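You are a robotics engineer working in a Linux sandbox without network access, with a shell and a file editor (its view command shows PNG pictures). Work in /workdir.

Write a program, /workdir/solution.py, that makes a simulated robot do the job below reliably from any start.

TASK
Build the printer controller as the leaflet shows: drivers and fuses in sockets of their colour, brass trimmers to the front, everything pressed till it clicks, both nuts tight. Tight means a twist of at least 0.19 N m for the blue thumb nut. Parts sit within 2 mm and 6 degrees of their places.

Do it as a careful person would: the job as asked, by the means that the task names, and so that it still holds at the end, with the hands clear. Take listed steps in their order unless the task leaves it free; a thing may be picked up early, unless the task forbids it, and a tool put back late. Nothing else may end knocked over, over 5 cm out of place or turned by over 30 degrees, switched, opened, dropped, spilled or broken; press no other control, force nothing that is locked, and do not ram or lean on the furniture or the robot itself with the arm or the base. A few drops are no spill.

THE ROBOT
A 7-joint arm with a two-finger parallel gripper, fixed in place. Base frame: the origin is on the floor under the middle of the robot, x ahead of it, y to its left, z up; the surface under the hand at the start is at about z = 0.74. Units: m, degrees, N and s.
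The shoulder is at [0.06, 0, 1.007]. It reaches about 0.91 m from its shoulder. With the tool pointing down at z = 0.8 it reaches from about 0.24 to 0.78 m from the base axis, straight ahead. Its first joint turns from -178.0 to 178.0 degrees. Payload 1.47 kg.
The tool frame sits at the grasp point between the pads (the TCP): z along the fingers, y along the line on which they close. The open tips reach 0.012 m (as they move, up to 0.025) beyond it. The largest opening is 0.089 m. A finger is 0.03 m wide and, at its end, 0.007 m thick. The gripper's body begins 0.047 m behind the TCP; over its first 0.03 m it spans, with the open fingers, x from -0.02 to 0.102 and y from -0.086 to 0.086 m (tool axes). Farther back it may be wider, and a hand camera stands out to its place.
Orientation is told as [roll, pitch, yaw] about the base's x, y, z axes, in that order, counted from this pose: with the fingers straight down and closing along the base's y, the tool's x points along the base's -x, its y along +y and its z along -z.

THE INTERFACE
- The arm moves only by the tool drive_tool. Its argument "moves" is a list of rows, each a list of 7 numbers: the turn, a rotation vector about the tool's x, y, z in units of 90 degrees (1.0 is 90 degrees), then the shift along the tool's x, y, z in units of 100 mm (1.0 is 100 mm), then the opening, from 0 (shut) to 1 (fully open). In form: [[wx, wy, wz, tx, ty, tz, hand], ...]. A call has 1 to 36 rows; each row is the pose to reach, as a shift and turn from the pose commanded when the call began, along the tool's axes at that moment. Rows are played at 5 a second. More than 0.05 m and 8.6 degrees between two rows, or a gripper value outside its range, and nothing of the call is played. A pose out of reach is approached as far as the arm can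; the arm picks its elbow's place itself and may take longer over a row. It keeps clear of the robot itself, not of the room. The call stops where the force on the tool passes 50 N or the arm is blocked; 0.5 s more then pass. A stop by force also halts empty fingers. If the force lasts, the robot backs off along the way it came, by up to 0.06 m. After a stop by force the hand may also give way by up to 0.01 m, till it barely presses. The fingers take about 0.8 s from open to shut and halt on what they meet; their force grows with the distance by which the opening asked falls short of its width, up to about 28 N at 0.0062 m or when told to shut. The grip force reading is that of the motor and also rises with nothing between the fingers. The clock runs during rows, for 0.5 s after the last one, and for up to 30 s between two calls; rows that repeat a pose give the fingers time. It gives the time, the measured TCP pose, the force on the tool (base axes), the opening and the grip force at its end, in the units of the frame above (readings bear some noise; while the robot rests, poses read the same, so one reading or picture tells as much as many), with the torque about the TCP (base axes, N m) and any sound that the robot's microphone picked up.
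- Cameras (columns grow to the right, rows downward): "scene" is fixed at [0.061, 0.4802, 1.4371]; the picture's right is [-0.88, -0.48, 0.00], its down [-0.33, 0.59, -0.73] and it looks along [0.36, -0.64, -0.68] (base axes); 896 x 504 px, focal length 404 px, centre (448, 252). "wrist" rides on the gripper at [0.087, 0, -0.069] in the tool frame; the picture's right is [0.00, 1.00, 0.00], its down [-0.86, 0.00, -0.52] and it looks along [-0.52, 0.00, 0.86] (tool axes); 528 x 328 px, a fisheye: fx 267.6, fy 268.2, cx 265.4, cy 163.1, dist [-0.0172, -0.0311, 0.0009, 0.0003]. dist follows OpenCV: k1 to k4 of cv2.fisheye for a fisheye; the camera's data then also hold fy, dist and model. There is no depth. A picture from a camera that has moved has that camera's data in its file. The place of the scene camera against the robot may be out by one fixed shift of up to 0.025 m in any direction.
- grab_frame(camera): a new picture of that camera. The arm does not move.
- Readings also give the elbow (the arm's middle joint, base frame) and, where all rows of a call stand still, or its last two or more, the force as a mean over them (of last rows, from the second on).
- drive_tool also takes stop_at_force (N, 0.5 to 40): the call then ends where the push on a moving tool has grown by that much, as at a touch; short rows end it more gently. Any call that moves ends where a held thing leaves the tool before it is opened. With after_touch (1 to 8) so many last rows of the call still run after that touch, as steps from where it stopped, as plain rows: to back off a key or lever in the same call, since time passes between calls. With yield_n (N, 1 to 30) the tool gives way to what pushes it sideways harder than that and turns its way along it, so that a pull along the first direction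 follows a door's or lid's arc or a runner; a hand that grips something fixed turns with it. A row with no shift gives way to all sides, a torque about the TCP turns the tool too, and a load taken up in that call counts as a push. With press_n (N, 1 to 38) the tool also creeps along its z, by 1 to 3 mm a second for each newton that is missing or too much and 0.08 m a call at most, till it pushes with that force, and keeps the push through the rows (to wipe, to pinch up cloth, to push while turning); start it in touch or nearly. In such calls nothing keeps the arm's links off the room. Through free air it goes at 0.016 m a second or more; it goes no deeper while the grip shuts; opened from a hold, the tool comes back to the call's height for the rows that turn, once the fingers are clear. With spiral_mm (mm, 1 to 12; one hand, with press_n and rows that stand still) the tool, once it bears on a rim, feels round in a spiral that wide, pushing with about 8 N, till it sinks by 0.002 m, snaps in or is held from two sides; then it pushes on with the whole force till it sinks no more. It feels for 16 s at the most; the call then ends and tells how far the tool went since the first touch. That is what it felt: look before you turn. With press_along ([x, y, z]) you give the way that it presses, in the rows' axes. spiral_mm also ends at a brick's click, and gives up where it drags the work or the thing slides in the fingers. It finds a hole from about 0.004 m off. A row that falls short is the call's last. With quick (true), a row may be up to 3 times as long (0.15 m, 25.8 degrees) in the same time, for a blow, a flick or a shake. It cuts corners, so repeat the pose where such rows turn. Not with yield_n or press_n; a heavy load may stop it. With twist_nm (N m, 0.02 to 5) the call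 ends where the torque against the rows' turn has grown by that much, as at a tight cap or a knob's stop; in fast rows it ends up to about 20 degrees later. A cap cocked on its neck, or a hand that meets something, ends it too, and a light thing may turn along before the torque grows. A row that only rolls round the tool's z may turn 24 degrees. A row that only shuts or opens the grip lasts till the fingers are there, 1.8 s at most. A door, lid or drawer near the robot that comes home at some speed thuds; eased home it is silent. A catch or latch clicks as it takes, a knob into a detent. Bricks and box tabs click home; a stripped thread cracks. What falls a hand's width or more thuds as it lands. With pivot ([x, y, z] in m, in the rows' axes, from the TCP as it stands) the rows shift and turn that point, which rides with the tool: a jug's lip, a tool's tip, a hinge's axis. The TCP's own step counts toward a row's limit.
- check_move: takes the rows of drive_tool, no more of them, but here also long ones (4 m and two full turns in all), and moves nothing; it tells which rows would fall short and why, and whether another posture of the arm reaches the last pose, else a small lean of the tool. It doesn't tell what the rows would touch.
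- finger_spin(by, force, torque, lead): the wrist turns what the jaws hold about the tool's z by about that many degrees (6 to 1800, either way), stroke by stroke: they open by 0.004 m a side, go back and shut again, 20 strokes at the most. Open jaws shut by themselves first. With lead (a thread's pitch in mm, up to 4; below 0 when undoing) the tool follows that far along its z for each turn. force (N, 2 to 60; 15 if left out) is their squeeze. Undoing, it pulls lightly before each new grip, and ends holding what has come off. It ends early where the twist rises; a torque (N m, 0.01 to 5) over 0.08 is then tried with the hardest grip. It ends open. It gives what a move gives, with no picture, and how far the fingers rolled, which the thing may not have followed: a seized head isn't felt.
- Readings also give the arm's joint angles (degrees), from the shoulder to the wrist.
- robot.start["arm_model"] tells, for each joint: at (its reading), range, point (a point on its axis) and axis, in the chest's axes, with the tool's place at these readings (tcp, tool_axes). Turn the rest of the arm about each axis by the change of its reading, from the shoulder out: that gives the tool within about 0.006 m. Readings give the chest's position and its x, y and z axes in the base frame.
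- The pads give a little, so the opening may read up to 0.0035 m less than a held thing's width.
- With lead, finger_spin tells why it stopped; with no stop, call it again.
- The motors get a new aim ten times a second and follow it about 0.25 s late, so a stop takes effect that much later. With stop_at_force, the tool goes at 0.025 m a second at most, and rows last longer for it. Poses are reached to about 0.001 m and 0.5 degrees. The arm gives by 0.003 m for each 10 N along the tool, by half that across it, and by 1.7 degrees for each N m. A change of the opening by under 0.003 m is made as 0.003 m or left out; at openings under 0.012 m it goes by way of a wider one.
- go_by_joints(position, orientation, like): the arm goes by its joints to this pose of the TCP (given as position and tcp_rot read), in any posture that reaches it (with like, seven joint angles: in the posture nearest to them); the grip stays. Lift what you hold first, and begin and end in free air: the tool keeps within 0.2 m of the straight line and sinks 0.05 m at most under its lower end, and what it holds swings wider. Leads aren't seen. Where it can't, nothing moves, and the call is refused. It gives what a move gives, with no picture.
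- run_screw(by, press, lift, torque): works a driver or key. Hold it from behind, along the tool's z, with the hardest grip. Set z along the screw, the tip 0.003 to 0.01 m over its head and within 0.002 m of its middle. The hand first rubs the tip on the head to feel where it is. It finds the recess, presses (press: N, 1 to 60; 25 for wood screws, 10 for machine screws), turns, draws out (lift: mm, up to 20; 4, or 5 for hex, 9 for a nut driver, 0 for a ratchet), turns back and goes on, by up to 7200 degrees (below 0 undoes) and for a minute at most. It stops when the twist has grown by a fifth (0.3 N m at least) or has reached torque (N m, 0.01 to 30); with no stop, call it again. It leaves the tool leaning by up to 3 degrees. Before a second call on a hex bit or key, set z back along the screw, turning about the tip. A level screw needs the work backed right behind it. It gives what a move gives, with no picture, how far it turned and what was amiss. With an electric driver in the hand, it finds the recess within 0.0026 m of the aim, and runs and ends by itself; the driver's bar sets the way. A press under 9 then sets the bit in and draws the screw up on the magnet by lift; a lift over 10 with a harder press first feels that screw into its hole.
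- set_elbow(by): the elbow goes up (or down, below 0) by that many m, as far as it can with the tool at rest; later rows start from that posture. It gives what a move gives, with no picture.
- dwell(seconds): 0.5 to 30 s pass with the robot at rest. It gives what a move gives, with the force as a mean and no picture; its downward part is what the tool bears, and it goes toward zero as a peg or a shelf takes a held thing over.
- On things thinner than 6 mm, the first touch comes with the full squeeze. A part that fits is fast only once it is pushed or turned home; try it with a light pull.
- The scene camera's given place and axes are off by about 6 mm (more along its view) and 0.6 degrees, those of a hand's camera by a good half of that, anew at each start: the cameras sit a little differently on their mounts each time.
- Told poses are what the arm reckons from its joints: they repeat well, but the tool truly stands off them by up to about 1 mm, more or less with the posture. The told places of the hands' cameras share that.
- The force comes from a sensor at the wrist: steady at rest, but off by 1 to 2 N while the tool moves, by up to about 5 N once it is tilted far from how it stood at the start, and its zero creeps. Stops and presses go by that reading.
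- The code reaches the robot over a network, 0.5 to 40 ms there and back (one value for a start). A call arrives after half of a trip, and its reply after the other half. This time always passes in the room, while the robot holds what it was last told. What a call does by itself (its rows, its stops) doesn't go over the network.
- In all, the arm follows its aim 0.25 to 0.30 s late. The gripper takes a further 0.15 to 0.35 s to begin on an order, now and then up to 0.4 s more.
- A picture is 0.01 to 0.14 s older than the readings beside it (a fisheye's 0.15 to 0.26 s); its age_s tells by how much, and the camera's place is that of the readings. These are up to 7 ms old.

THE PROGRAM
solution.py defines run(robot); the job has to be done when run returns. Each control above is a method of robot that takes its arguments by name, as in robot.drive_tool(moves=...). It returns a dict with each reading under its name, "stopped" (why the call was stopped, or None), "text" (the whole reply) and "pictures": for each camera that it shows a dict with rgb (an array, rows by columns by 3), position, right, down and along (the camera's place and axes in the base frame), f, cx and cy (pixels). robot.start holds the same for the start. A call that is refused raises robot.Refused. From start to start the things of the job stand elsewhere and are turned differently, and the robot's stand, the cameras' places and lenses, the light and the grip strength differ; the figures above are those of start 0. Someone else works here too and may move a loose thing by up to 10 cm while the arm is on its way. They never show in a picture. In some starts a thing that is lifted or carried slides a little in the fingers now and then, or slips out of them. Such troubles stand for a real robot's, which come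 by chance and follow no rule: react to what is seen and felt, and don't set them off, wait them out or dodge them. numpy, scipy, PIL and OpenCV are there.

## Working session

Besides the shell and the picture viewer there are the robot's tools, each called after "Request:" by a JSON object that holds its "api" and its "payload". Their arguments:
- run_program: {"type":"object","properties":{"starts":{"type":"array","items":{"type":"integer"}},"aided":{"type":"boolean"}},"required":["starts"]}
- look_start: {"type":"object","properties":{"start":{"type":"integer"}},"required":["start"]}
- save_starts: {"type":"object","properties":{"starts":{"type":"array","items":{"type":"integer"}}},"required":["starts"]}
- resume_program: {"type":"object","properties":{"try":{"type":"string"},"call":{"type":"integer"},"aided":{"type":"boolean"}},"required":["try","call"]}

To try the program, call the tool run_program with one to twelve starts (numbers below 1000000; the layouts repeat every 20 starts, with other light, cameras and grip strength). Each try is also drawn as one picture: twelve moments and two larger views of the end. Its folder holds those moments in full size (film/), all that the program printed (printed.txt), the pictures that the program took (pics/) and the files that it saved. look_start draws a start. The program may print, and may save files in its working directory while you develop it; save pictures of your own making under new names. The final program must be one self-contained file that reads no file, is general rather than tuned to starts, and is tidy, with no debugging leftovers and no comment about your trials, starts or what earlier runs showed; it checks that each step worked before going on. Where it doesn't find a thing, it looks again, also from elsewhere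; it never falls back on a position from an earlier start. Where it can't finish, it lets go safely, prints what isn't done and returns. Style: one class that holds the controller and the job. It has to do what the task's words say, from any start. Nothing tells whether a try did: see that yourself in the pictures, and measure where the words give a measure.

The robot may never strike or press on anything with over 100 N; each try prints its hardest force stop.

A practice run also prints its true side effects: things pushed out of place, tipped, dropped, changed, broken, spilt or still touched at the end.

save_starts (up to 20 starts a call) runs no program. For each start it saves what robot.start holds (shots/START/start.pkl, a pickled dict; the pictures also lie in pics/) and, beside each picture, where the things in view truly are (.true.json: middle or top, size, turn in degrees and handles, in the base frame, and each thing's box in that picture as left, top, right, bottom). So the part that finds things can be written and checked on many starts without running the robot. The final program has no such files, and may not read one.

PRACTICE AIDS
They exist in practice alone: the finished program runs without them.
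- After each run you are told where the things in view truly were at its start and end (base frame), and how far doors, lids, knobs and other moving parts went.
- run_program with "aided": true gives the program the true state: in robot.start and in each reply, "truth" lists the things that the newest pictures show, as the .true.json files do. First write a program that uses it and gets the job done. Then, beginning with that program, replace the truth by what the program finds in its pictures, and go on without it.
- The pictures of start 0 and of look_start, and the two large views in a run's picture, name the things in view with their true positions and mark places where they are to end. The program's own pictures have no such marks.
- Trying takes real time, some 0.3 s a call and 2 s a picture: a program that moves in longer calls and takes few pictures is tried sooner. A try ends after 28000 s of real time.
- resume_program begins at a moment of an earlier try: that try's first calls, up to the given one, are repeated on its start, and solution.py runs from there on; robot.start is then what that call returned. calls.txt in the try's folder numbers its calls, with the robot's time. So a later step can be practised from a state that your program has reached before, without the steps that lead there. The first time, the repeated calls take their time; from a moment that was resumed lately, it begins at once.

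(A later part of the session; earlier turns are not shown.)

Request:
{"api": "run_program", "payload": {"starts": [120,121,123,124,125,146,128,149,132,135,157,139], "aided": true}}

```text
start 120: the program ran to its end; ended at 3102 s after 2243 calls; force stops 0; side effects: ctl sink0 on the floor; picture: runs/038_start120/film.png
truly, at the start (base frame, m): controller cover middle [0.545, 0.011, 0.756], turned -92.0 degrees; controller board middle [0.279, 0.102, 0.757], turned -88.0 degrees; red stepper driver middle [0.311, -0.287, 0.746], turned -70.0 degrees; green stepper driver middle [0.274, -0.049, 0.746], turned -100.0 degrees; purple stepper driver middle [0.239, -0.215, 0.746], turned 168.0 degrees; white stepper driver middle [0.336, -0.143, 0.746], turned -100.0 degrees; blue stepper driver middle [0.279, -0.13, 0.746], turned -49.0 degrees; small heat sink middle [0.49, -0.131, 0.746], turned 117.0 degrees; small heat sink middle [0.574, -0.206, 0.746], turned 21.0 degrees; small heat sink middle [0.484, 0.078, 0.746], turned -46.0 degrees; small heat sink middle [0.279, -0.083, 0.746], turned 38.0 degrees; small heat sink middle [0.365, 0.045, 0.746], turned -71.0 degrees; radio module middle [0.221, -0.07, 0.747], turned -20.0 degrees; red fuse middle [0.425, 0.18, 0.755], turned -90.0 degrees; yellow fuse middle [0.381, 0.18, 0.755], turned -90.0 degrees; green terminal block middle [0.323, -0.037, 0.745], turned -179.0 degrees
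truly, at the end (base frame, m): controller cover middle [0.545, 0.011, 0.756], turned -92.0 degrees; controller board middle [0.423, -0.025, 0.756], turned -90.0 degrees; red stepper driver middle [0.437, 0.043, 0.761], turned -90.0 degrees; green stepper driver middle [0.437, 0.009, 0.761], turned -90.0 degrees; purple stepper driver middle [0.438, -0.025, 0.761], turned -90.0 degrees; white stepper driver middle [0.437, -0.059, 0.761], turned -90.0 degrees; blue stepper driver middle [0.438, -0.093, 0.761], turned -90.0 degrees; small heat sink middle [0.439, 0.009, 0.772], turned -90.0 degrees; small heat sink middle [0.439, -0.059, 0.772], turned 90.0 degrees; small heat sink middle [0.439, 0.043, 0.773], turned 90.0 degrees; small heat sink middle [0.44, -0.025, 0.773], turned 90.0 degrees; radio module middle [0.221, -0.07, 0.747], turned -20.0 degrees; red fuse middle [0.425, 0.18, 0.755], turned -90.0 degrees; yellow fuse middle [0.381, 0.18, 0.755], turned -90.0 degrees; green terminal block middle [0.444, 0.108, 0.747], turned 69.0 degrees; green terminal block middle [0.323, -0.037, 0.745], turned -179.0 degrees
purple driver: it is no longer where it was
heat sink: it did not click
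heat sink: it did not stay where it was put
heat sink: it was not found
heat sink: it was not found
heat sink: it was not found
FAILED heat sink

start 121: the program ran to its end; ended at 2453 s after 1554 calls; force stops 0; side effects: none; picture: runs/038_start121/film.png
truly, at the start (base frame, m): controller cover middle [0.527, 0.458, 0.756], turned -48.0 degrees; controller board middle [0.282, 0.339, 0.757], turned -43.0 degrees; red stepper driver middle [0.515, 0.199, 0.746], turned -43.0 degrees; green stepper driver middle [0.377, 0.233, 0.746], turned -25.0 degrees; purple stepper driver middle [0.586, 0.139, 0.746], turned -41.0 degrees; white stepper driver middle [0.475, 0.121, 0.746], turned 132.0 degrees; blue stepper driver middle [0.434, 0.172, 0.746], turned -36.0 degrees; small heat sink middle [0.379, 0.327, 0.746], turned -15.0 degrees; small heat sink middle [0.383, 0.162, 0.746], turned 161.0 degrees; small heat sink middle [0.495, 0.403, 0.746], turned -130.0 degrees; small heat sink middle [0.614, 0.313, 0.746], turned -126.0 degrees; small heat sink middle [0.545, 0.15, 0.746], turned -127.0 degrees; radio module middle [0.577, 0.203, 0.747], turned 64.0 degrees; red fuse middle [0.315, 0.499, 0.755], turned -45.0 degrees; yellow fuse middle [0.284, 0.467, 0.755], turned -45.0 degrees; green terminal block middle [0.392, 0.497, 0.745], turned -90.0 degrees
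truly, at the end (base frame, m): controller cover middle [0.457, 0.352, 0.788], turned -45.0 degrees; controller board middle [0.458, 0.352, 0.756], turned -45.0 degrees; cover fan middle [0.457, 0.352, 0.793], turned 135.0 degrees; blue thumb nut middle [0.535, 0.275, 0.794], turned -128.0 degrees; blue thumb nut middle [0.381, 0.429, 0.794], turned 47.0 degrees; cover rest middle [0.527, 0.458, 0.746], turned -48.0 degrees; circuit board rest middle [0.282, 0.339, 0.746], turned -44.0 degrees; white tray middle [0.766, 0.129, 0.751], turned -45.0 degrees; leaflet middle [0.692, 0.543, 0.873], turned -38.0 degrees; grease pot middle [0.641, -0.052, 0.765], turned -45.0 degrees
heat sink: it slipped out of the fingers

start 123: the program ran to its end; ended at 2385 s after 1490 calls; force stops 0; side effects: none; picture: runs/038_start123/film.png
truly, at the start (base frame, m): controller cover middle [0.479, 0.51, 0.756], turned -45.0 degrees; controller board middle [0.192, 0.389, 0.757], turned -48.0 degrees; red stepper driver middle [0.532, 0.226, 0.746], turned -28.0 degrees; green stepper driver middle [0.296, 0.292, 0.746], turned -47.0 degrees; purple stepper driver middle [0.443, 0.124, 0.746], turned -31.0 degrees; white stepper driver middle [0.396, 0.313, 0.746], turned -65.0 degrees; blue stepper driver middle [0.369, 0.254, 0.746], turned -51.0 degrees; small heat sink middle [0.454, 0.449, 0.746], turned -3.0 degrees; small heat sink middle [0.526, 0.332, 0.746], turned 140.0 degrees; small heat sink middle [0.554, 0.383, 0.746], turned 107.0 degrees; small heat sink middle [0.596, 0.329, 0.746], turned -67.0 degrees; small heat sink middle [0.271, 0.238, 0.746], turned -176.0 degrees; radio module middle [0.366, 0.516, 0.747], turned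 69.0 degrees; red fuse middle [0.244, 0.569, 0.755], turned -45.0 degrees; yellow fuse middle [0.213, 0.538, 0.755], turned -45.0 degrees; green terminal block middle [0.249, 0.462, 0.745], turned -30.0 degrees
truly, at the end (base frame, m): controller cover middle [0.387, 0.422, 0.788], turned 135.0 degrees; controller board middle [0.387, 0.423, 0.756], turned -45.0 degrees; cover fan middle [0.388, 0.422, 0.793], turned -135.0 degrees; blue thumb nut middle [0.464, 0.346, 0.794], turned -43.0 degrees; blue thumb nut middle [0.311, 0.5, 0.794], turned -127.0 degrees; cover rest middle [0.479, 0.51, 0.746], turned -45.0 degrees; bed glue tube middle [0.564, 0.126, 0.782], turned -45.0 degrees; sensor case middle [0.513, 0.075, 0.764], turned -45.0 degrees; white tray middle [0.695, 0.2, 0.751], turned -45.0 degrees; circuit board rest middle [0.192, 0.389, 0.746], turned -48.0 degrees; leaflet middle [0.627, 0.623, 0.873], turned -51.0 degrees; rod oil bottle middle [0.621, 0.069, 0.784], turned -45.0 degrees; grease pot middle [0.57, 0.018, 0.765], turned -45.0 degrees
heat sink: a finger met something

start 124: the program ran to its end; ended at 2354 s after 1442 calls; force stops 0; side effects: none; picture: runs/038_start124/film.png
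truly, at the start (base frame, m): controller cover middle [0.422, 0.556, 0.756], turned -50.0 degrees; controller board middle [0.152, 0.459, 0.757], turned -42.0 degrees; red stepper driver middle [0.438, 0.203, 0.746], turned -17.0 degrees; green stepper driver middle [0.384, 0.291, 0.746], turned 88.0 degrees; purple stepper driver middle [0.403, 0.144, 0.746], turned -31.0 degrees; white stepper driver middle [0.422, 0.272, 0.746], turned -78.0 degrees; blue stepper driver middle [0.241, 0.298, 0.746], turned -48.0 degrees; small heat sink middle [0.256, 0.377, 0.746], turned 3.0 degrees; small heat sink middle [0.283, 0.59, 0.746], turned 30.0 degrees; small heat sink middle [0.43, 0.455, 0.746], turned -33.0 degrees; small heat sink middle [0.511, 0.302, 0.746], turned -23.0 degrees; small heat sink middle [0.425, 0.319, 0.746], turned 44.0 degrees; radio module middle [0.666, 0.428, 0.747], turned 120.0 degrees; red fuse middle [0.207, 0.626, 0.747], turned 166.0 degrees; yellow fuse middle [0.177, 0.573, 0.755], turned -45.0 degrees; green terminal block middle [0.287, 0.423, 0.745], turned -100.0 degrees
truly, at the end (base frame, m): controller cover middle [0.352, 0.457, 0.788], turned 135.0 degrees; controller board middle [0.352, 0.458, 0.756], turned -45.0 degrees; red stepper driver middle [0.314, 0.516, 0.761], turned -45.0 degrees; green stepper driver middle [0.338, 0.492, 0.761], turned -45.0 degrees; purple stepper driver middle [0.362, 0.468, 0.761], turned -45.0 degrees; white stepper driver middle [0.386, 0.445, 0.761], turned -45.0 degrees; blue stepper driver middle [0.411, 0.421, 0.761], turned -45.0 degrees; small heat sink middle [0.34, 0.494, 0.773], turned 135.0 degrees; small heat sink middle [0.316, 0.518, 0.773], turned -45.0 degrees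; radio module middle [0.339, 0.446, 0.762], turned 135.0 degrees; cover fan middle [0.352, 0.457, 0.793], turned 45.0 degrees; blue thumb nut middle [0.275, 0.535, 0.794], turned 47.0 degrees; blue thumb nut middle [0.429, 0.381, 0.794], turned -56.0 degrees; cover rest middle [0.422, 0.556, 0.746], turned -50.0 degrees; bed glue tube middle [0.529, 0.161, 0.782], turned -45.0 degrees; white tray middle [0.66, 0.235, 0.751], turned -45.0 degrees

start 125: the program ran to its end; ended at 3357 s after 2138 calls; force stops 0; side effects: none; picture: runs/038_start125/film.png
truly, at the start (base frame, m): controller cover middle [0.594, 0.098, 0.756], turned -93.0 degrees; controller board middle [0.318, 0.197, 0.757], turned -91.0 degrees; red stepper driver middle [0.382, -0.07, 0.746], turned -68.0 degrees; green stepper driver middle [0.381, 0.087, 0.746], turned -152.0 degrees; purple stepper driver middle [0.311, -0.199, 0.746], turned -117.0 degrees; white stepper driver middle [0.297, 0.029, 0.746], turned -70.0 degrees; blue stepper driver middle [0.398, 0.022, 0.746], turned -121.0 degrees; small heat sink middle [0.417, 0.084, 0.746], turned -98.0 degrees; small heat sink middle [0.403, -0.026, 0.746], turned -39.0 degrees; small heat sink middle [0.52, -0.064, 0.746], turned -18.0 degrees; small heat sink middle [0.468, -0.115, 0.746], turned -120.0 degrees; small heat sink middle [0.531, 0.156, 0.746], turned -159.0 degrees; radio module middle [0.528, 0.003, 0.747], turned -2.0 degrees; red fuse middle [0.475, 0.28, 0.755], turned -90.0 degrees; yellow fuse middle [0.431, 0.28, 0.755], turned -90.0 degrees; green terminal block middle [0.526, 0.216, 0.745], turned 109.0 degrees
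truly, at the end (base frame, m): controller cover middle [0.472, 0.075, 0.788], turned 90.0 degrees; controller board middle [0.473, 0.075, 0.756], turned -90.0 degrees; red stepper driver middle [0.487, 0.143, 0.761], turned -90.0 degrees; green stepper driver middle [0.487, 0.109, 0.761], turned -90.0 degrees; purple stepper driver middle [0.487, 0.075, 0.761], turned -90.0 degrees; white stepper driver middle [0.487, 0.041, 0.761], turned -91.0 degrees; blue stepper driver middle [0.488, 0.007, 0.761], turned -90.0 degrees; small heat sink middle [0.49, 0.007, 0.773], turned -90.0 degrees; cover fan middle [0.472, 0.075, 0.793], turned 0.0 degrees; blue thumb nut middle [0.473, -0.033, 0.794], turned 175.0 degrees; blue thumb nut middle [0.473, 0.184, 0.794], turned -6.0 degrees; cover rest middle [0.594, 0.098, 0.746], turned -93.0 degrees; bed glue tube middle [0.388, -0.26, 0.782], turned -90.0 degrees; sensor case middle [0.316, -0.26, 0.764], turned -90.0 degrees; white tray middle [0.533, -0.3, 0.751], turned -90.0 degrees; circuit board rest middle [0.318, 0.197, 0.746], turned -91.0 degrees
red fuse: it slipped out of the fingers
terminal block: it slipped out of the fingers
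terminal block: a finger met something
terminal block: it slipped out of the fingers
terminal block: it is no longer where it was

start 146: the program ran to its end; ended at 2468 s after 1478 calls; force stops 0; side effects: none; picture: runs/038_start146/film.png
truly, at the start (base frame, m): controller cover middle [0.448, 0.515, 0.756], turned -48.0 degrees; controller board middle [0.193, 0.436, 0.757], turned -47.0 degrees; red stepper driver middle [0.418, 0.229, 0.746], turned -16.0 degrees; green stepper driver middle [0.281, 0.276, 0.746], turned 147.0 degrees; purple stepper driver middle [0.514, 0.222, 0.746], turned -51.0 degrees; white stepper driver middle [0.348, 0.298, 0.746], turned -25.0 degrees; blue stepper driver middle [0.342, 0.223, 0.746], turned -53.0 degrees; small heat sink middle [0.414, 0.125, 0.746], turned 83.0 degrees; small heat sink middle [0.56, 0.368, 0.746], turned -117.0 degrees; small heat sink middle [0.223, 0.322, 0.746], turned 128.0 degrees; small heat sink middle [0.402, 0.476, 0.746], turned 34.0 degrees; small heat sink middle [0.394, 0.295, 0.746], turned -132.0 degrees; radio module middle [0.24, 0.493, 0.747], turned -134.0 degrees; red fuse middle [0.235, 0.59, 0.745], turned 97.0 degrees; yellow fuse middle [0.206, 0.562, 0.745], turned 7.0 degrees; green terminal block middle [0.397, 0.748, 0.745], turned 67.0 degrees
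truly, at the end (base frame, m): controller cover middle [0.387, 0.422, 0.788], turned 135.0 degrees; controller board middle [0.387, 0.423, 0.756], turned -45.0 degrees; green terminal block middle [0.322, 0.462, 0.764], turned -45.0 degrees; green terminal block middle [0.427, 0.358, 0.764], turned 135.0 degrees; cover fan middle [0.387, 0.422, 0.793], turned 135.0 degrees; blue thumb nut middle [0.464, 0.346, 0.794], turned -16.0 degrees; blue thumb nut middle [0.311, 0.5, 0.794], turned 8.0 degrees; cover rest middle [0.448, 0.515, 0.746], turned -48.0 degrees; bed glue tube middle [0.564, 0.126, 0.782], turned -45.0 degrees; sensor case middle [0.513, 0.075, 0.764], turned -45.0 degrees; white tray middle [0.695, 0.2, 0.751], turned -45.0 degrees; leaflet middle [0.621, 0.608, 0.873], turned -54.0 degrees; circuit board rest middle [0.193, 0.436, 0.746], turned -47.0 degrees; rod oil bottle middle [0.621, 0.069, 0.784], turned -45.0 degrees; grease pot middle [0.57, 0.018, 0.765], turned -45.0 degrees
yellow fuse: it slipped out of the fingers

start 128: the program ran to its end; ended at 2423 s after 1473 calls; force stops 0; side effects: none; picture: runs/038_start128/film.png
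truly, at the start (base frame, m): controller cover middle [0.339, 0.548, 0.756], turned -48.0 degrees; controller board middle [0.087, 0.453, 0.757], turned -48.0 degrees; red stepper driver middle [0.362, 0.25, 0.746], turned -29.0 degrees; green stepper driver middle [0.263, 0.326, 0.746], turned -58.0 degrees; purple stepper driver middle [0.344, 0.285, 0.746], turned -63.0 degrees; white stepper driver middle [0.179, 0.334, 0.746], turned -73.0 degrees; blue stepper driver middle [0.262, 0.255, 0.746], turned -18.0 degrees; small heat sink middle [0.084, 0.374, 0.746], turned 37.0 degrees; small heat sink middle [0.191, 0.596, 0.746], turned -16.0 degrees; small heat sink middle [0.233, 0.44, 0.746], turned -127.0 degrees; small heat sink middle [0.164, 0.559, 0.746], turned 99.0 degrees; small heat sink middle [0.395, 0.187, 0.746], turned 78.0 degrees; radio module middle [0.324, 0.316, 0.747], turned -144.0 degrees; red fuse middle [0.138, 0.605, 0.755], turned -45.0 degrees; yellow fuse middle [0.107, 0.573, 0.755], turned -45.0 degrees; green terminal block middle [0.218, 0.392, 0.745], turned 63.0 degrees
truly, at the end (base frame, m): controller cover middle [0.281, 0.457, 0.788], turned 135.0 degrees; controller board middle [0.281, 0.458, 0.756], turned -45.0 degrees; red stepper driver middle [0.244, 0.516, 0.761], turned -45.0 degrees; green stepper driver middle [0.268, 0.492, 0.761], turned -45.0 degrees; purple stepper driver middle [0.292, 0.468, 0.761], turned -45.0 degrees; white stepper driver middle [0.316, 0.444, 0.761], turned -45.0 degrees; blue stepper driver middle [0.34, 0.42, 0.761], turned -45.0 degrees; radio module middle [0.268, 0.446, 0.762], turned 135.0 degrees; cover fan middle [0.281, 0.457, 0.793], turned 135.0 degrees; blue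 thumb nut middle [0.205, 0.535, 0.794], turned -135.0 degrees; blue thumb nut middle [0.358, 0.381, 0.794], turned -109.0 degrees; cover rest middle [0.339, 0.548, 0.746], turned -48.0 degrees; bed glue tube middle [0.458, 0.161, 0.782], turned -45.0 degrees; leaflet middle [0.518, 0.611, 0.873], turned -44.0 degrees; sensor case middle [0.407, 0.11, 0.764], turned -45.0 degrees; white tray middle [0.589, 0.235, 0.751], turned -45.0 degrees
yellow fuse: it is no longer where it was

start 149: the program ran to its end; ended at 2626 s after 1627 calls; force stops 0; side effects: none; picture: runs/038_start149/film.png
truly, at the start (base frame, m): controller cover middle [0.42, 0.49, 0.756], turned -45.0 degrees; controller board middle [0.207, 0.349, 0.757], turned -45.0 degrees; red stepper driver middle [0.484, 0.177, 0.746], turned 127.0 degrees; green stepper driver middle [0.284, 0.228, 0.746], turned 113.0 degrees; purple stepper driver middle [0.508, 0.15, 0.746], turned -32.0 degrees; white stepper driver middle [0.354, 0.198, 0.746], turned -15.0 degrees; blue stepper driver middle [0.432, 0.114, 0.746], turned -63.0 degrees; small heat sink middle [0.202, 0.267, 0.746], turned -68.0 degrees; small heat sink middle [0.34, 0.315, 0.746], turned 108.0 degrees; small heat sink middle [0.35, 0.268, 0.746], turned -11.0 degrees; small heat sink middle [0.64, 0.286, 0.746], turned -15.0 degrees; small heat sink middle [0.701, 0.331, 0.746], turned -44.0 degrees; radio module middle [0.451, 0.0, 0.747], turned 142.0 degrees; red fuse middle [0.244, 0.499, 0.755], turned -45.0 degrees; yellow fuse middle [0.255, 0.431, 0.743], turned 118.0 degrees; green terminal block middle [0.366, 0.457, 0.745], turned -81.0 degrees
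truly, at the end (base frame, m): controller cover middle [0.387, 0.351, 0.788], turned 135.0 degrees; controller board middle [0.387, 0.352, 0.756], turned -45.0 degrees; red stepper driver middle [0.35, 0.41, 0.761], turned -45.0 degrees; green stepper driver middle [0.374, 0.386, 0.761], turned -45.0 degrees; purple stepper driver middle [0.398, 0.362, 0.761], turned -45.0 degrees; white stepper driver middle [0.422, 0.338, 0.761], turned -46.0 degrees; blue stepper driver middle [0.446, 0.314, 0.761], turned -45.0 degrees; small heat sink middle [0.375, 0.388, 0.773], turned -46.0 degrees; small heat sink middle [0.351, 0.412, 0.773], turned 135.0 degrees; small heat sink middle [0.447, 0.316, 0.773], turned 135.0 degrees; small heat sink middle [0.399, 0.364, 0.773], turned 135.0 degrees; small heat sink middle [0.423, 0.34, 0.773], turned 135.0 degrees; radio module middle [0.375, 0.339, 0.762], turned 135.0 degrees; red fuse middle [0.348, 0.366, 0.764], turned -45.0 degrees; yellow fuse middle [0.401, 0.313, 0.764], turned 135.0 degrees; green terminal block middle [0.427, 0.287, 0.764], turned 135.0 degrees

start 132: the program ran to its end; ended at 1909 s after 1402 calls; force stops 0; side effects: none; picture: runs/038_start132/film.png
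truly, at the start (base frame, m): controller cover middle [0.396, 0.54, 0.756], turned -42.0 degrees; controller board middle [0.239, 0.415, 0.757], turned -47.0 degrees; red stepper driver middle [0.375, 0.188, 0.746], turned -44.0 degrees; green stepper driver middle [0.21, 0.334, 0.746], turned -60.0 degrees; purple stepper driver middle [0.44, 0.17, 0.746], turned -72.0 degrees; white stepper driver middle [0.379, 0.27, 0.746], turned -8.0 degrees; blue stepper driver middle [0.454, 0.25, 0.746], turned -22.0 degrees; small heat sink middle [0.136, 0.395, 0.746], turned -22.0 degrees; small heat sink middle [0.347, 0.292, 0.746], turned 60.0 degrees; small heat sink middle [0.363, 0.355, 0.746], turned 66.0 degrees; small heat sink middle [0.506, 0.302, 0.746], turned -76.0 degrees; small heat sink middle [0.413, 0.303, 0.746], turned 53.0 degrees; radio module middle [0.523, 0.185, 0.747], turned -166.0 degrees; red fuse middle [0.244, 0.569, 0.755], turned -45.0 degrees; yellow fuse middle [0.213, 0.538, 0.755], turned -45.0 degrees; green terminal block middle [0.369, 0.735, 0.745], turned 84.0 degrees
truly, at the end (base frame, m): controller cover middle [0.396, 0.54, 0.756], turned -42.0 degrees; controller board middle [0.387, 0.423, 0.756], turned -45.0 degrees; red stepper driver middle [0.35, 0.481, 0.761], turned -45.0 degrees; green stepper driver middle [0.374, 0.457, 0.761], turned -45.0 degrees; purple stepper driver middle [0.398, 0.433, 0.761], turned -45.0 degrees; white stepper driver middle [0.422, 0.409, 0.761], turned -45.0 degrees; blue stepper driver middle [0.381, 0.187, 0.746], turned -60.0 degrees; small heat sink middle [0.347, 0.292, 0.746], turned 60.0 degrees; small heat sink middle [0.363, 0.355, 0.746], turned 66.0 degrees; small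 heat sink middle [0.506, 0.302, 0.746], turned -76.0 degrees; small heat sink middle [0.413, 0.303, 0.746], turned 53.0 degrees; radio module middle [0.523, 0.185, 0.747], turned -166.0 degrees; red fuse middle [0.244, 0.569, 0.755], turned -45.0 degrees; yellow fuse middle [0.213, 0.538, 0.755], turned -45.0 degrees; green terminal block middle [0.369, 0.735, 0.745], turned 84.0 degrees; green terminal block middle [0.356, 0.681, 0.745], turned 36.0 degrees
blue driver: it slipped out of the fingers
blue driver: it is no longer where it was
blue driver: it did not stay where it was put
blue driver: it was not found
blue driver: it was not found
blue driver: it was not found
FAILED blue driver

start 135: the program ran to its end; ended at 3130 s after 1957 calls; force stops 0; side effects: none; picture: runs/038_start135/film.png
truly, at the start (base frame, m): controller cover middle [0.418, 0.581, 0.756], turned -43.0 degrees; controller board middle [0.181, 0.461, 0.757], turned -39.0 degrees; red stepper driver middle [0.434, 0.255, 0.746], turned 3.0 degrees; green stepper driver middle [0.31, 0.4, 0.746], turned -62.0 degrees; purple stepper driver middle [0.433, 0.192, 0.746], turned -23.0 degrees; white stepper driver middle [0.288, 0.361, 0.746], turned -56.0 degrees; blue stepper driver middle [0.399, 0.216, 0.746], turned -76.0 degrees; small heat sink middle [0.432, 0.102, 0.746], turned -37.0 degrees; small heat sink middle [0.089, 0.451, 0.746], turned 75.0 degrees; small heat sink middle [0.447, 0.157, 0.746], turned -56.0 degrees; small heat sink middle [0.5, 0.394, 0.746], turned -178.0 degrees; small heat sink middle [0.541, 0.342, 0.746], turned 160.0 degrees; radio module middle [0.564, 0.456, 0.747], turned 177.0 degrees; red fuse middle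 [0.209, 0.605, 0.755], turned -45.0 degrees; yellow fuse middle [0.177, 0.573, 0.755], turned -45.0 degrees; green terminal block middle [0.415, 0.457, 0.745], turned 81.0 degrees
truly, at the end (base frame, m): controller cover middle [0.352, 0.458, 0.788], turned 135.0 degrees; controller board middle [0.352, 0.458, 0.756], turned -45.0 degrees; cover fan middle [0.352, 0.458, 0.793], turned -135.0 degrees; blue thumb nut middle [0.429, 0.381, 0.794], turned -10.0 degrees; blue thumb nut middle [0.275, 0.535, 0.794], turned -56.0 degrees; cover rest middle [0.418, 0.581, 0.746], turned -43.0 degrees; bed glue tube middle [0.529, 0.161, 0.782], turned -45.0 degrees; circuit board rest middle [0.181, 0.461, 0.746], turned -40.0 degrees; sensor case middle [0.478, 0.11, 0.764], turned -45.0 degrees; white tray middle [0.66, 0.235, 0.751], turned -45.0 degrees; leaflet middle [0.622, 0.644, 0.873], turned -52.0 degrees; rod oil bottle middle [0.585, 0.105, 0.784], turned -45.0 degrees; grease pot middle [0.535, 0.054, 0.765], turned -45.0 degrees
board: it slipped out of the fingers
heat sink: it slipped out of the fingers
heat sink: a finger met something
red fuse: it slipped out of the fingers
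yellow fuse: it is no longer where it was

start 157: the program ran to its end; ended at 2403 s after 1701 calls; force stops 0; side effects: none; picture: runs/038_start157/film.png
truly, at the start (base frame, m): controller cover middle [0.376, 0.548, 0.756], turned -38.0 degrees; controller board middle [0.206, 0.409, 0.757], turned -46.0 degrees; red stepper driver middle [0.493, 0.183, 0.746], turned -38.0 degrees; green stepper driver middle [0.305, 0.279, 0.746], turned -34.0 degrees; purple stepper driver middle [0.414, 0.224, 0.746], turned 67.0 degrees; white stepper driver middle [0.345, 0.345, 0.746], turned -64.0 degrees; blue stepper driver middle [0.395, 0.185, 0.746], turned -79.0 degrees; small heat sink middle [0.491, 0.285, 0.746], turned -81.0 degrees; small heat sink middle [0.603, 0.302, 0.746], turned 151.0 degrees; small heat sink middle [0.36, 0.249, 0.746], turned 63.0 degrees; small heat sink middle [0.297, 0.398, 0.746], turned 160.0 degrees; small heat sink middle [0.313, 0.235, 0.746], turned -179.0 degrees; radio module middle [0.505, 0.244, 0.747], turned 18.0 degrees; red fuse middle [0.244, 0.569, 0.755], turned -45.0 degrees; yellow fuse middle [0.199, 0.518, 0.744], turned 12.0 degrees; green terminal block middle [0.218, 0.303, 0.745], turned -56.0 degrees
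truly, at the end (base frame, m): controller cover middle [0.388, 0.423, 0.788], turned 135.0 degrees; controller board middle [0.387, 0.423, 0.756], turned -45.0 degrees; radio module middle [0.375, 0.41, 0.762], turned 135.0 degrees; red fuse middle [0.348, 0.436, 0.764], turned -45.0 degrees; yellow fuse middle [0.401, 0.384, 0.764], turned 135.0 degrees; green terminal block middle [0.322, 0.462, 0.764], turned -45.0 degrees; green terminal block middle [0.427, 0.358, 0.764], turned 135.0 degrees; cover fan middle [0.732, 0.357, 0.745], turned -23.0 degrees; blue thumb nut middle [0.511, 0.448, 0.746], turned -6.0 degrees; blue thumb nut middle [0.551, 0.344, 0.746], turned -19.0 degrees; white tray middle [0.695, 0.2, 0.751], turned -45.0 degrees; bed glue tube middle [0.564, 0.126, 0.782], turned -45.0 degrees; leaflet middle [0.591, 0.659, 0.873], turned -55.0 degrees; rod oil bottle middle [0.621, 0.069, 0.784], turned -45.0 degrees; sensor case middle [0.513, 0.075, 0.764], turned -45.0 degrees; grease pot middle [0.57, 0.018, 0.765], turned -45.0 degrees
white driver: it is no longer where it was
fan: no pose for it is in reach
fan: no pose for it is in reach
fan: no pose for it is in reach
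fan: no pose for it is in reach
fan: no pose for it is in reach
fan: no pose for it is in reach
fan: no pose for it is in reach
fan: no pose for it is in reach
fan: no pose for it is in reach
fan: no pose for it is in reach
fan: no pose for it is in reach
fan: no pose for it is in reach
FAILED fan

start 139: the program ran to its end; ended at 2743 s after 1680 calls; force stops 0; side effects: none; picture: runs/038_start139/film.png
truly, at the start (base frame, m): controller cover middle [0.394, 0.503, 0.756], turned -47.0 degrees; controller board middle [0.209, 0.348, 0.757], turned -40.0 degrees; red stepper driver middle [0.476, 0.096, 0.746], turned -44.0 degrees; green stepper driver middle [0.382, 0.241, 0.746], turned -23.0 degrees; purple stepper driver middle [0.391, 0.108, 0.746], turned -48.0 degrees; white stepper driver middle [0.345, 0.18, 0.746], turned -51.0 degrees; blue stepper driver middle [0.456, 0.159, 0.746], turned -73.0 degrees; small heat sink middle [0.526, 0.397, 0.746], turned -30.0 degrees; small heat sink middle [0.299, 0.198, 0.746], turned -49.0 degrees; small heat sink middle [0.397, 0.163, 0.746], turned 180.0 degrees; small heat sink middle [0.402, 0.037, 0.746], turned 114.0 degrees; small heat sink middle [0.604, 0.236, 0.746], turned -173.0 degrees; radio module middle [0.269, 0.39, 0.747], turned -98.0 degrees; red fuse middle [0.267, 0.487, 0.745], turned -61.0 degrees; yellow fuse middle [0.213, 0.467, 0.755], turned -45.0 degrees; green terminal block middle [0.119, 0.33, 0.745], turned 166.0 degrees
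truly, at the end (base frame, m): controller cover middle [0.387, 0.351, 0.788], turned 135.0 degrees; controller board middle [0.387, 0.352, 0.756], turned -45.0 degrees; red stepper driver middle [0.35, 0.41, 0.761], turned -45.0 degrees; green stepper driver middle [0.374, 0.386, 0.761], turned -45.0 degrees; purple stepper driver middle [0.398, 0.362, 0.761], turned -44.0 degrees; white stepper driver middle [0.422, 0.338, 0.761], turned -45.0 degrees; blue stepper driver middle [0.446, 0.314, 0.761], turned -45.0 degrees; small heat sink middle [0.399, 0.364, 0.773], turned 135.0 degrees; small heat sink middle [0.447, 0.316, 0.773], turned 135.0 degrees; small heat sink middle [0.375, 0.388, 0.773], turned -45.0 degrees; small heat sink middle [0.351, 0.412, 0.773], turned 135.0 degrees; small heat sink middle [0.423, 0.34, 0.773], turned 135.0 degrees; cover fan middle [0.387, 0.351, 0.793], turned -135.0 degrees; blue thumb nut middle [0.311, 0.429, 0.794], turned -165.0 degrees; blue thumb nut middle [0.464, 0.275, 0.794], turned -158.0 degrees; bed glue tube middle [0.564, 0.055, 0.782], turned -45.0 degrees
green driver: it slipped out of the fingers
red fuse: it is no longer where it was
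terminal block: it slipped out of the fingers
```

```bash
cd /workdir; ./nt 038 120 10 190 | head -40; ./nt 038 157 17 190 | head -12; grep -n "check " runs/038_start157/log.txt | tail -5 | cut -c1-200
```

```text
==== checkpoint 10 call 1172 real 1311 sim 556
ranked heat sink 0.77 [462.4 85.5]
inspect heat sink [454.7 101.0 746.2 164.2 -72.7 170.5] 0.18 0.2 False
 truth NOT FOUND [-23.4 -42.5 27.2] 90.0 0
ranked heat sink 0.74 [412.3 192.1]
inspect heat sink [398.6 199.1 746.3 -11.1 -87.1 102.7] 0.21 0.35 True
 truth NOT FOUND [26.7 -149.1 27.2] 90.0 0
ranked heat sink 0.72 [749.9 -326.1]
inspect heat sink [743.9 -296.9 740.5 0.1 0.2 110.4] 0.06 0.3 True
 truth NOT FOUND [-310.9 267.1 26.2] 90.0 0
ranked heat sink 0.82 [368.7 166.2]
inspect heat sink [379.2 174.1 747.0 152.6 -80.4 -148.8] 0.17 0.42 True
 truth NOT FOUND [70.3 -123.2 27.2] 90.0 0
ranked heat sink 0.67 [428.8 -295.5]
inspect heat sink [400.9 -311.5 748.1 177.4 -74.7 103.4] 0.18 0.08 True
 truth NOT FOUND [10.2 236.5 26.2] 90.0 0
ranked heat sink 0.64 [220.7 -69.8]
inspect heat sink [221.0 -68.8 742.3 0.2 -0.4 162.1] 0.27 0.47 True
 truth NOT FOUND [218.3 10.8 26.2] 90.0 0
ranked heat sink 0.63 [467.4 -131.8]
inspect heat sink [451.1 -109.6 746.1 17.6 -80.1 -19.9] 0.21 0.16 False
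 truth NOT FOUND [-28.4 72.8 26.2] 90.0 0
ranked heat sink 0.84 [437.5 -123.2]
inspect heat sink [445.5 -127.8 739.9 0.1 -0.8 179.5] 0.14 0.11 True
 truth NOT FOUND [1.5 64.2 26.2] 90.0 0
ranked heat sink 0.79 [420.6 96.8]
inspect heat sink [444.8 85.4 745.3 73.3 -87.0 18.5] 0.17 0.12 True
 truth NOT FOUND [18.4 -59.6 26.5] 90.0 0
ranked heat sink 0.76 [397.0 -315.1]
inspect heat sink [394.5 -318.7 748.3 157.0 -79.1 -159.9] 0.22 0.08 True
 truth NOT FOUND [47. 253.2 25.5] 90.0 0
ranked heat sink 0.76 [704.1 -331.3]
inspect heat sink [710.2 -295.9 747.0 87.3 5.2 92.3] 0.23 0.52 True
 truth NOT FOUND [-265.1 272.3 26.2] 90.0 0
ranked heat sink 0.75 [526.2 138.1]
inspect heat sink [525.0 120.6 756.1 -178.9 -3.1 88.2] 0.38 0.52 True
 truth NOT FOUND [-87.2 -95.1 27.2] 90.0 0
ranked heat sink 0.75 [445.4 -21.6]
inspect heat sink [451.1 -46.9 746.2 15.9 -82.8 -16.1] 0.18 0.14 True
 truth NOT FOUND [0.4 -3.4 26.5] 90.0 0
==== checkpoint 17 call 1497 real 1735 sim 697
ranked fan 1.01 [732.2 357.3]
inspect fan [732.1 357.3 740.2 1.6 1.0 67.5] 0.77 0.87 True
grip fan [-0.0 10.2 29.2 -180.0 -36.0 -90.0] cost 5861 5461 w 40.0 gap 45.0 share 0.2 skew 0 -30 
in the way? fan 1.01 [290.4 196.9 0.0 0.0 0.0 104.9]
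in the way? heat sink 0.56 [273.0 147.9 0.0 0.0 0.0 74.9]
in the way? heat sink 0.51 [308.8 165.6 0.0 0.0 0.0 -165.1]
in the way? fan 1.01 [290.4 196.9 0.0 0.0 0.0 104.9]
in the way? heat sink 0.56 [273.0 147.9 0.0 0.0 0.0 74.9]
in the way? heat sink 0.51 [308.8 165.6 0.0 0.0 0.0 -165.1]
shoves 21
TROUBLE fan no pose for it is in reach
```

```bash
cd /workdir && ./nt 038 132 5 190 | head -60
```

```text
==== checkpoint 5 call 470 real 579 sim 219
ranked blue driver 1.02 [452.5 250.1]
inspect blue driver [453.3 249.2 740.4 -0.5 0.5 -21.9] 0.86 0.9 True
grip blue driver [0.0 0.0 30.9 180.0 0.0 90.0] cost 777 777 w 15.2 gap 25.2 share 0.39 skew 0 -20 direct
hover [453.8 249.2 740.0 0.0 0.0 -22.0] 0.64 'off' [0.5 0. ]
short -0.2
TROUBLE blue driver it slipped out of the fingers
stray blue driver [6. 46. 7.] 0.94
inspect blue driver [424.2 451.0 751.4 174.9 0.0 -9.1] 0.63 0.85 True
 truth [-0.1 0.4 0.2] 171.0 175
 truth stray [[5.7 46.6 6. ] -144 175] found [6.1 46.4 5.8]
grip blue driver [-0.0 0.0 -14.4 -0.0 0.0 -60.0] cost 1962 1562 w 23.3 gap 28.3 share 0.91 skew 30 9 
hover [424.0 450.0 751.7 180.0 0.0 -10.3] 0.19 'off' [-0.1 -0.6]
TROUBLE blue driver it is no longer where it was
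stray blue driver [6. 46. 7.] 0.93
inspect blue driver [424.1 450.9 751.8 -175.2 0.0 170.9] 0.7 0.84 True
 truth [-0.1 0.3 0.1] 171.0 175
 truth stray [[5.7 46.6 6. ] -144 175] found [6. 46.4 5.9]
grip blue driver [0.0 -0.0 -14.4 -0.0 0.0 120.0] cost 1887 1487 w 23.3 gap 33.3 share 0.91 skew 30 9 
hover [424.3 450.3 751.7 -180.0 0.0 170.3] 0.24 'off' [0.2 -0.4]
short -0.4
put down [284.6 284.2 751.7 -180.0 -0.0 -180.0] cost -704 touch -0.1
inspect blue driver [284.3 284.0 751.8 -174.9 0.7 150.6] 0.79 0.92 True
 truth [0.8 0.5 0.1] 150.0 175
grip blue driver [-0.0 -0.0 -14.4 -0.0 0.0 180.0] cost 2000 0 w 20.3 gap 30.3 share 0.83 skew 0 -15 
hover [284.2 283.6 751.7 -180.0 0.0 148.7] 0.63 'off' [0. 0.1]
short -0.3
put down [379.8 187.1 751.7 -180.0 0.0 -60.0] cost -706 touch -0.4
inspect blue driver [380.1 186.6 735.9 -1.0 1.1 119.9] 0.46 0.34 True
 truth NOT FOUND [1.2 -0.1 0.2] -60.0 175
TROUBLE blue driver it did not stay where it was put
ranked blue driver 1.2 [379.8 187.1]
inspect blue driver [380.1 186.6 736.3 -1.7 0.6 120.3] 0.51 0.34 True
 truth NOT FOUND [1.2 -0.1 0.2] -60.0 175
ranked blue driver 1.0 [379.8 187.1]
inspect blue driver [380.2 186.6 735.9 -1.6 0.2 120.1] 0.5 0.33 True
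 truth NOT FOUND [1.2 -0.1 0.2] -60.0 175
ranked blue driver 0.8 [379.8 187.1]
inspect blue driver [380.1 186.7 735.5 -0.8 0.9 120.5] 0.55 0.28 True
 truth NOT FOUND [1.2 -0.1 0.2] -60.0 175
ranked blue driver 0.66 [783.1 413.5]
inspect blue driver [765.5 416.5 751.5 -92.4 -74.8 -44.3] 0.54 0.6 False
 truth NOT FOUND [-402.1 -226.5 0.1] -60.0 175
ranked blue driver 0.64 [480.1 360.0]
inspect blue driver [456.8 382.6 740.6 -1.0 -0.9 45.1] 0.22 0.3 True
 truth NOT FOUND [-99.1 -173. 0.1] -60.0 175
ranked blue driver 0.63 [204.9 559.7]
inspect blue driver [224.0 563.9 749.6 -174.5 81.3 -39.8] 0.52 0.44 False
 truth NOT FOUND [176.1 -372.7 0.2] -60.0 175
ranked blue driver 0.58 [333.3 295.3]
ranked blue driver 0.7 [304.6 458.5]
inspect blue driver [299.9 482.9 748.3 -72.4 81.9 155.8] 0.37 0.17 False
 truth NOT FOUND [73.5 -276.6 -1.6] -60.0 175
ranked blue driver 0.7 [325.6 504.8]
inspect blue driver [338.1 500.2 739.2 -0.7 0.3 45.2] 0.24 0.28 True
 truth NOT FOUND [50.3 -314.8 -1.6] -60.0 175
ranked blue driver 0.68 [389.9 393.2]
inspect blue driver [369.3 406.9 756.3 177.1 -11.1 -136.0] 0.46 0.22 False
 truth NOT FOUND [-5.9 -201.1 -4.1] -60.0 175
ranked blue driver 0.67 [377.3 381.1]
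```

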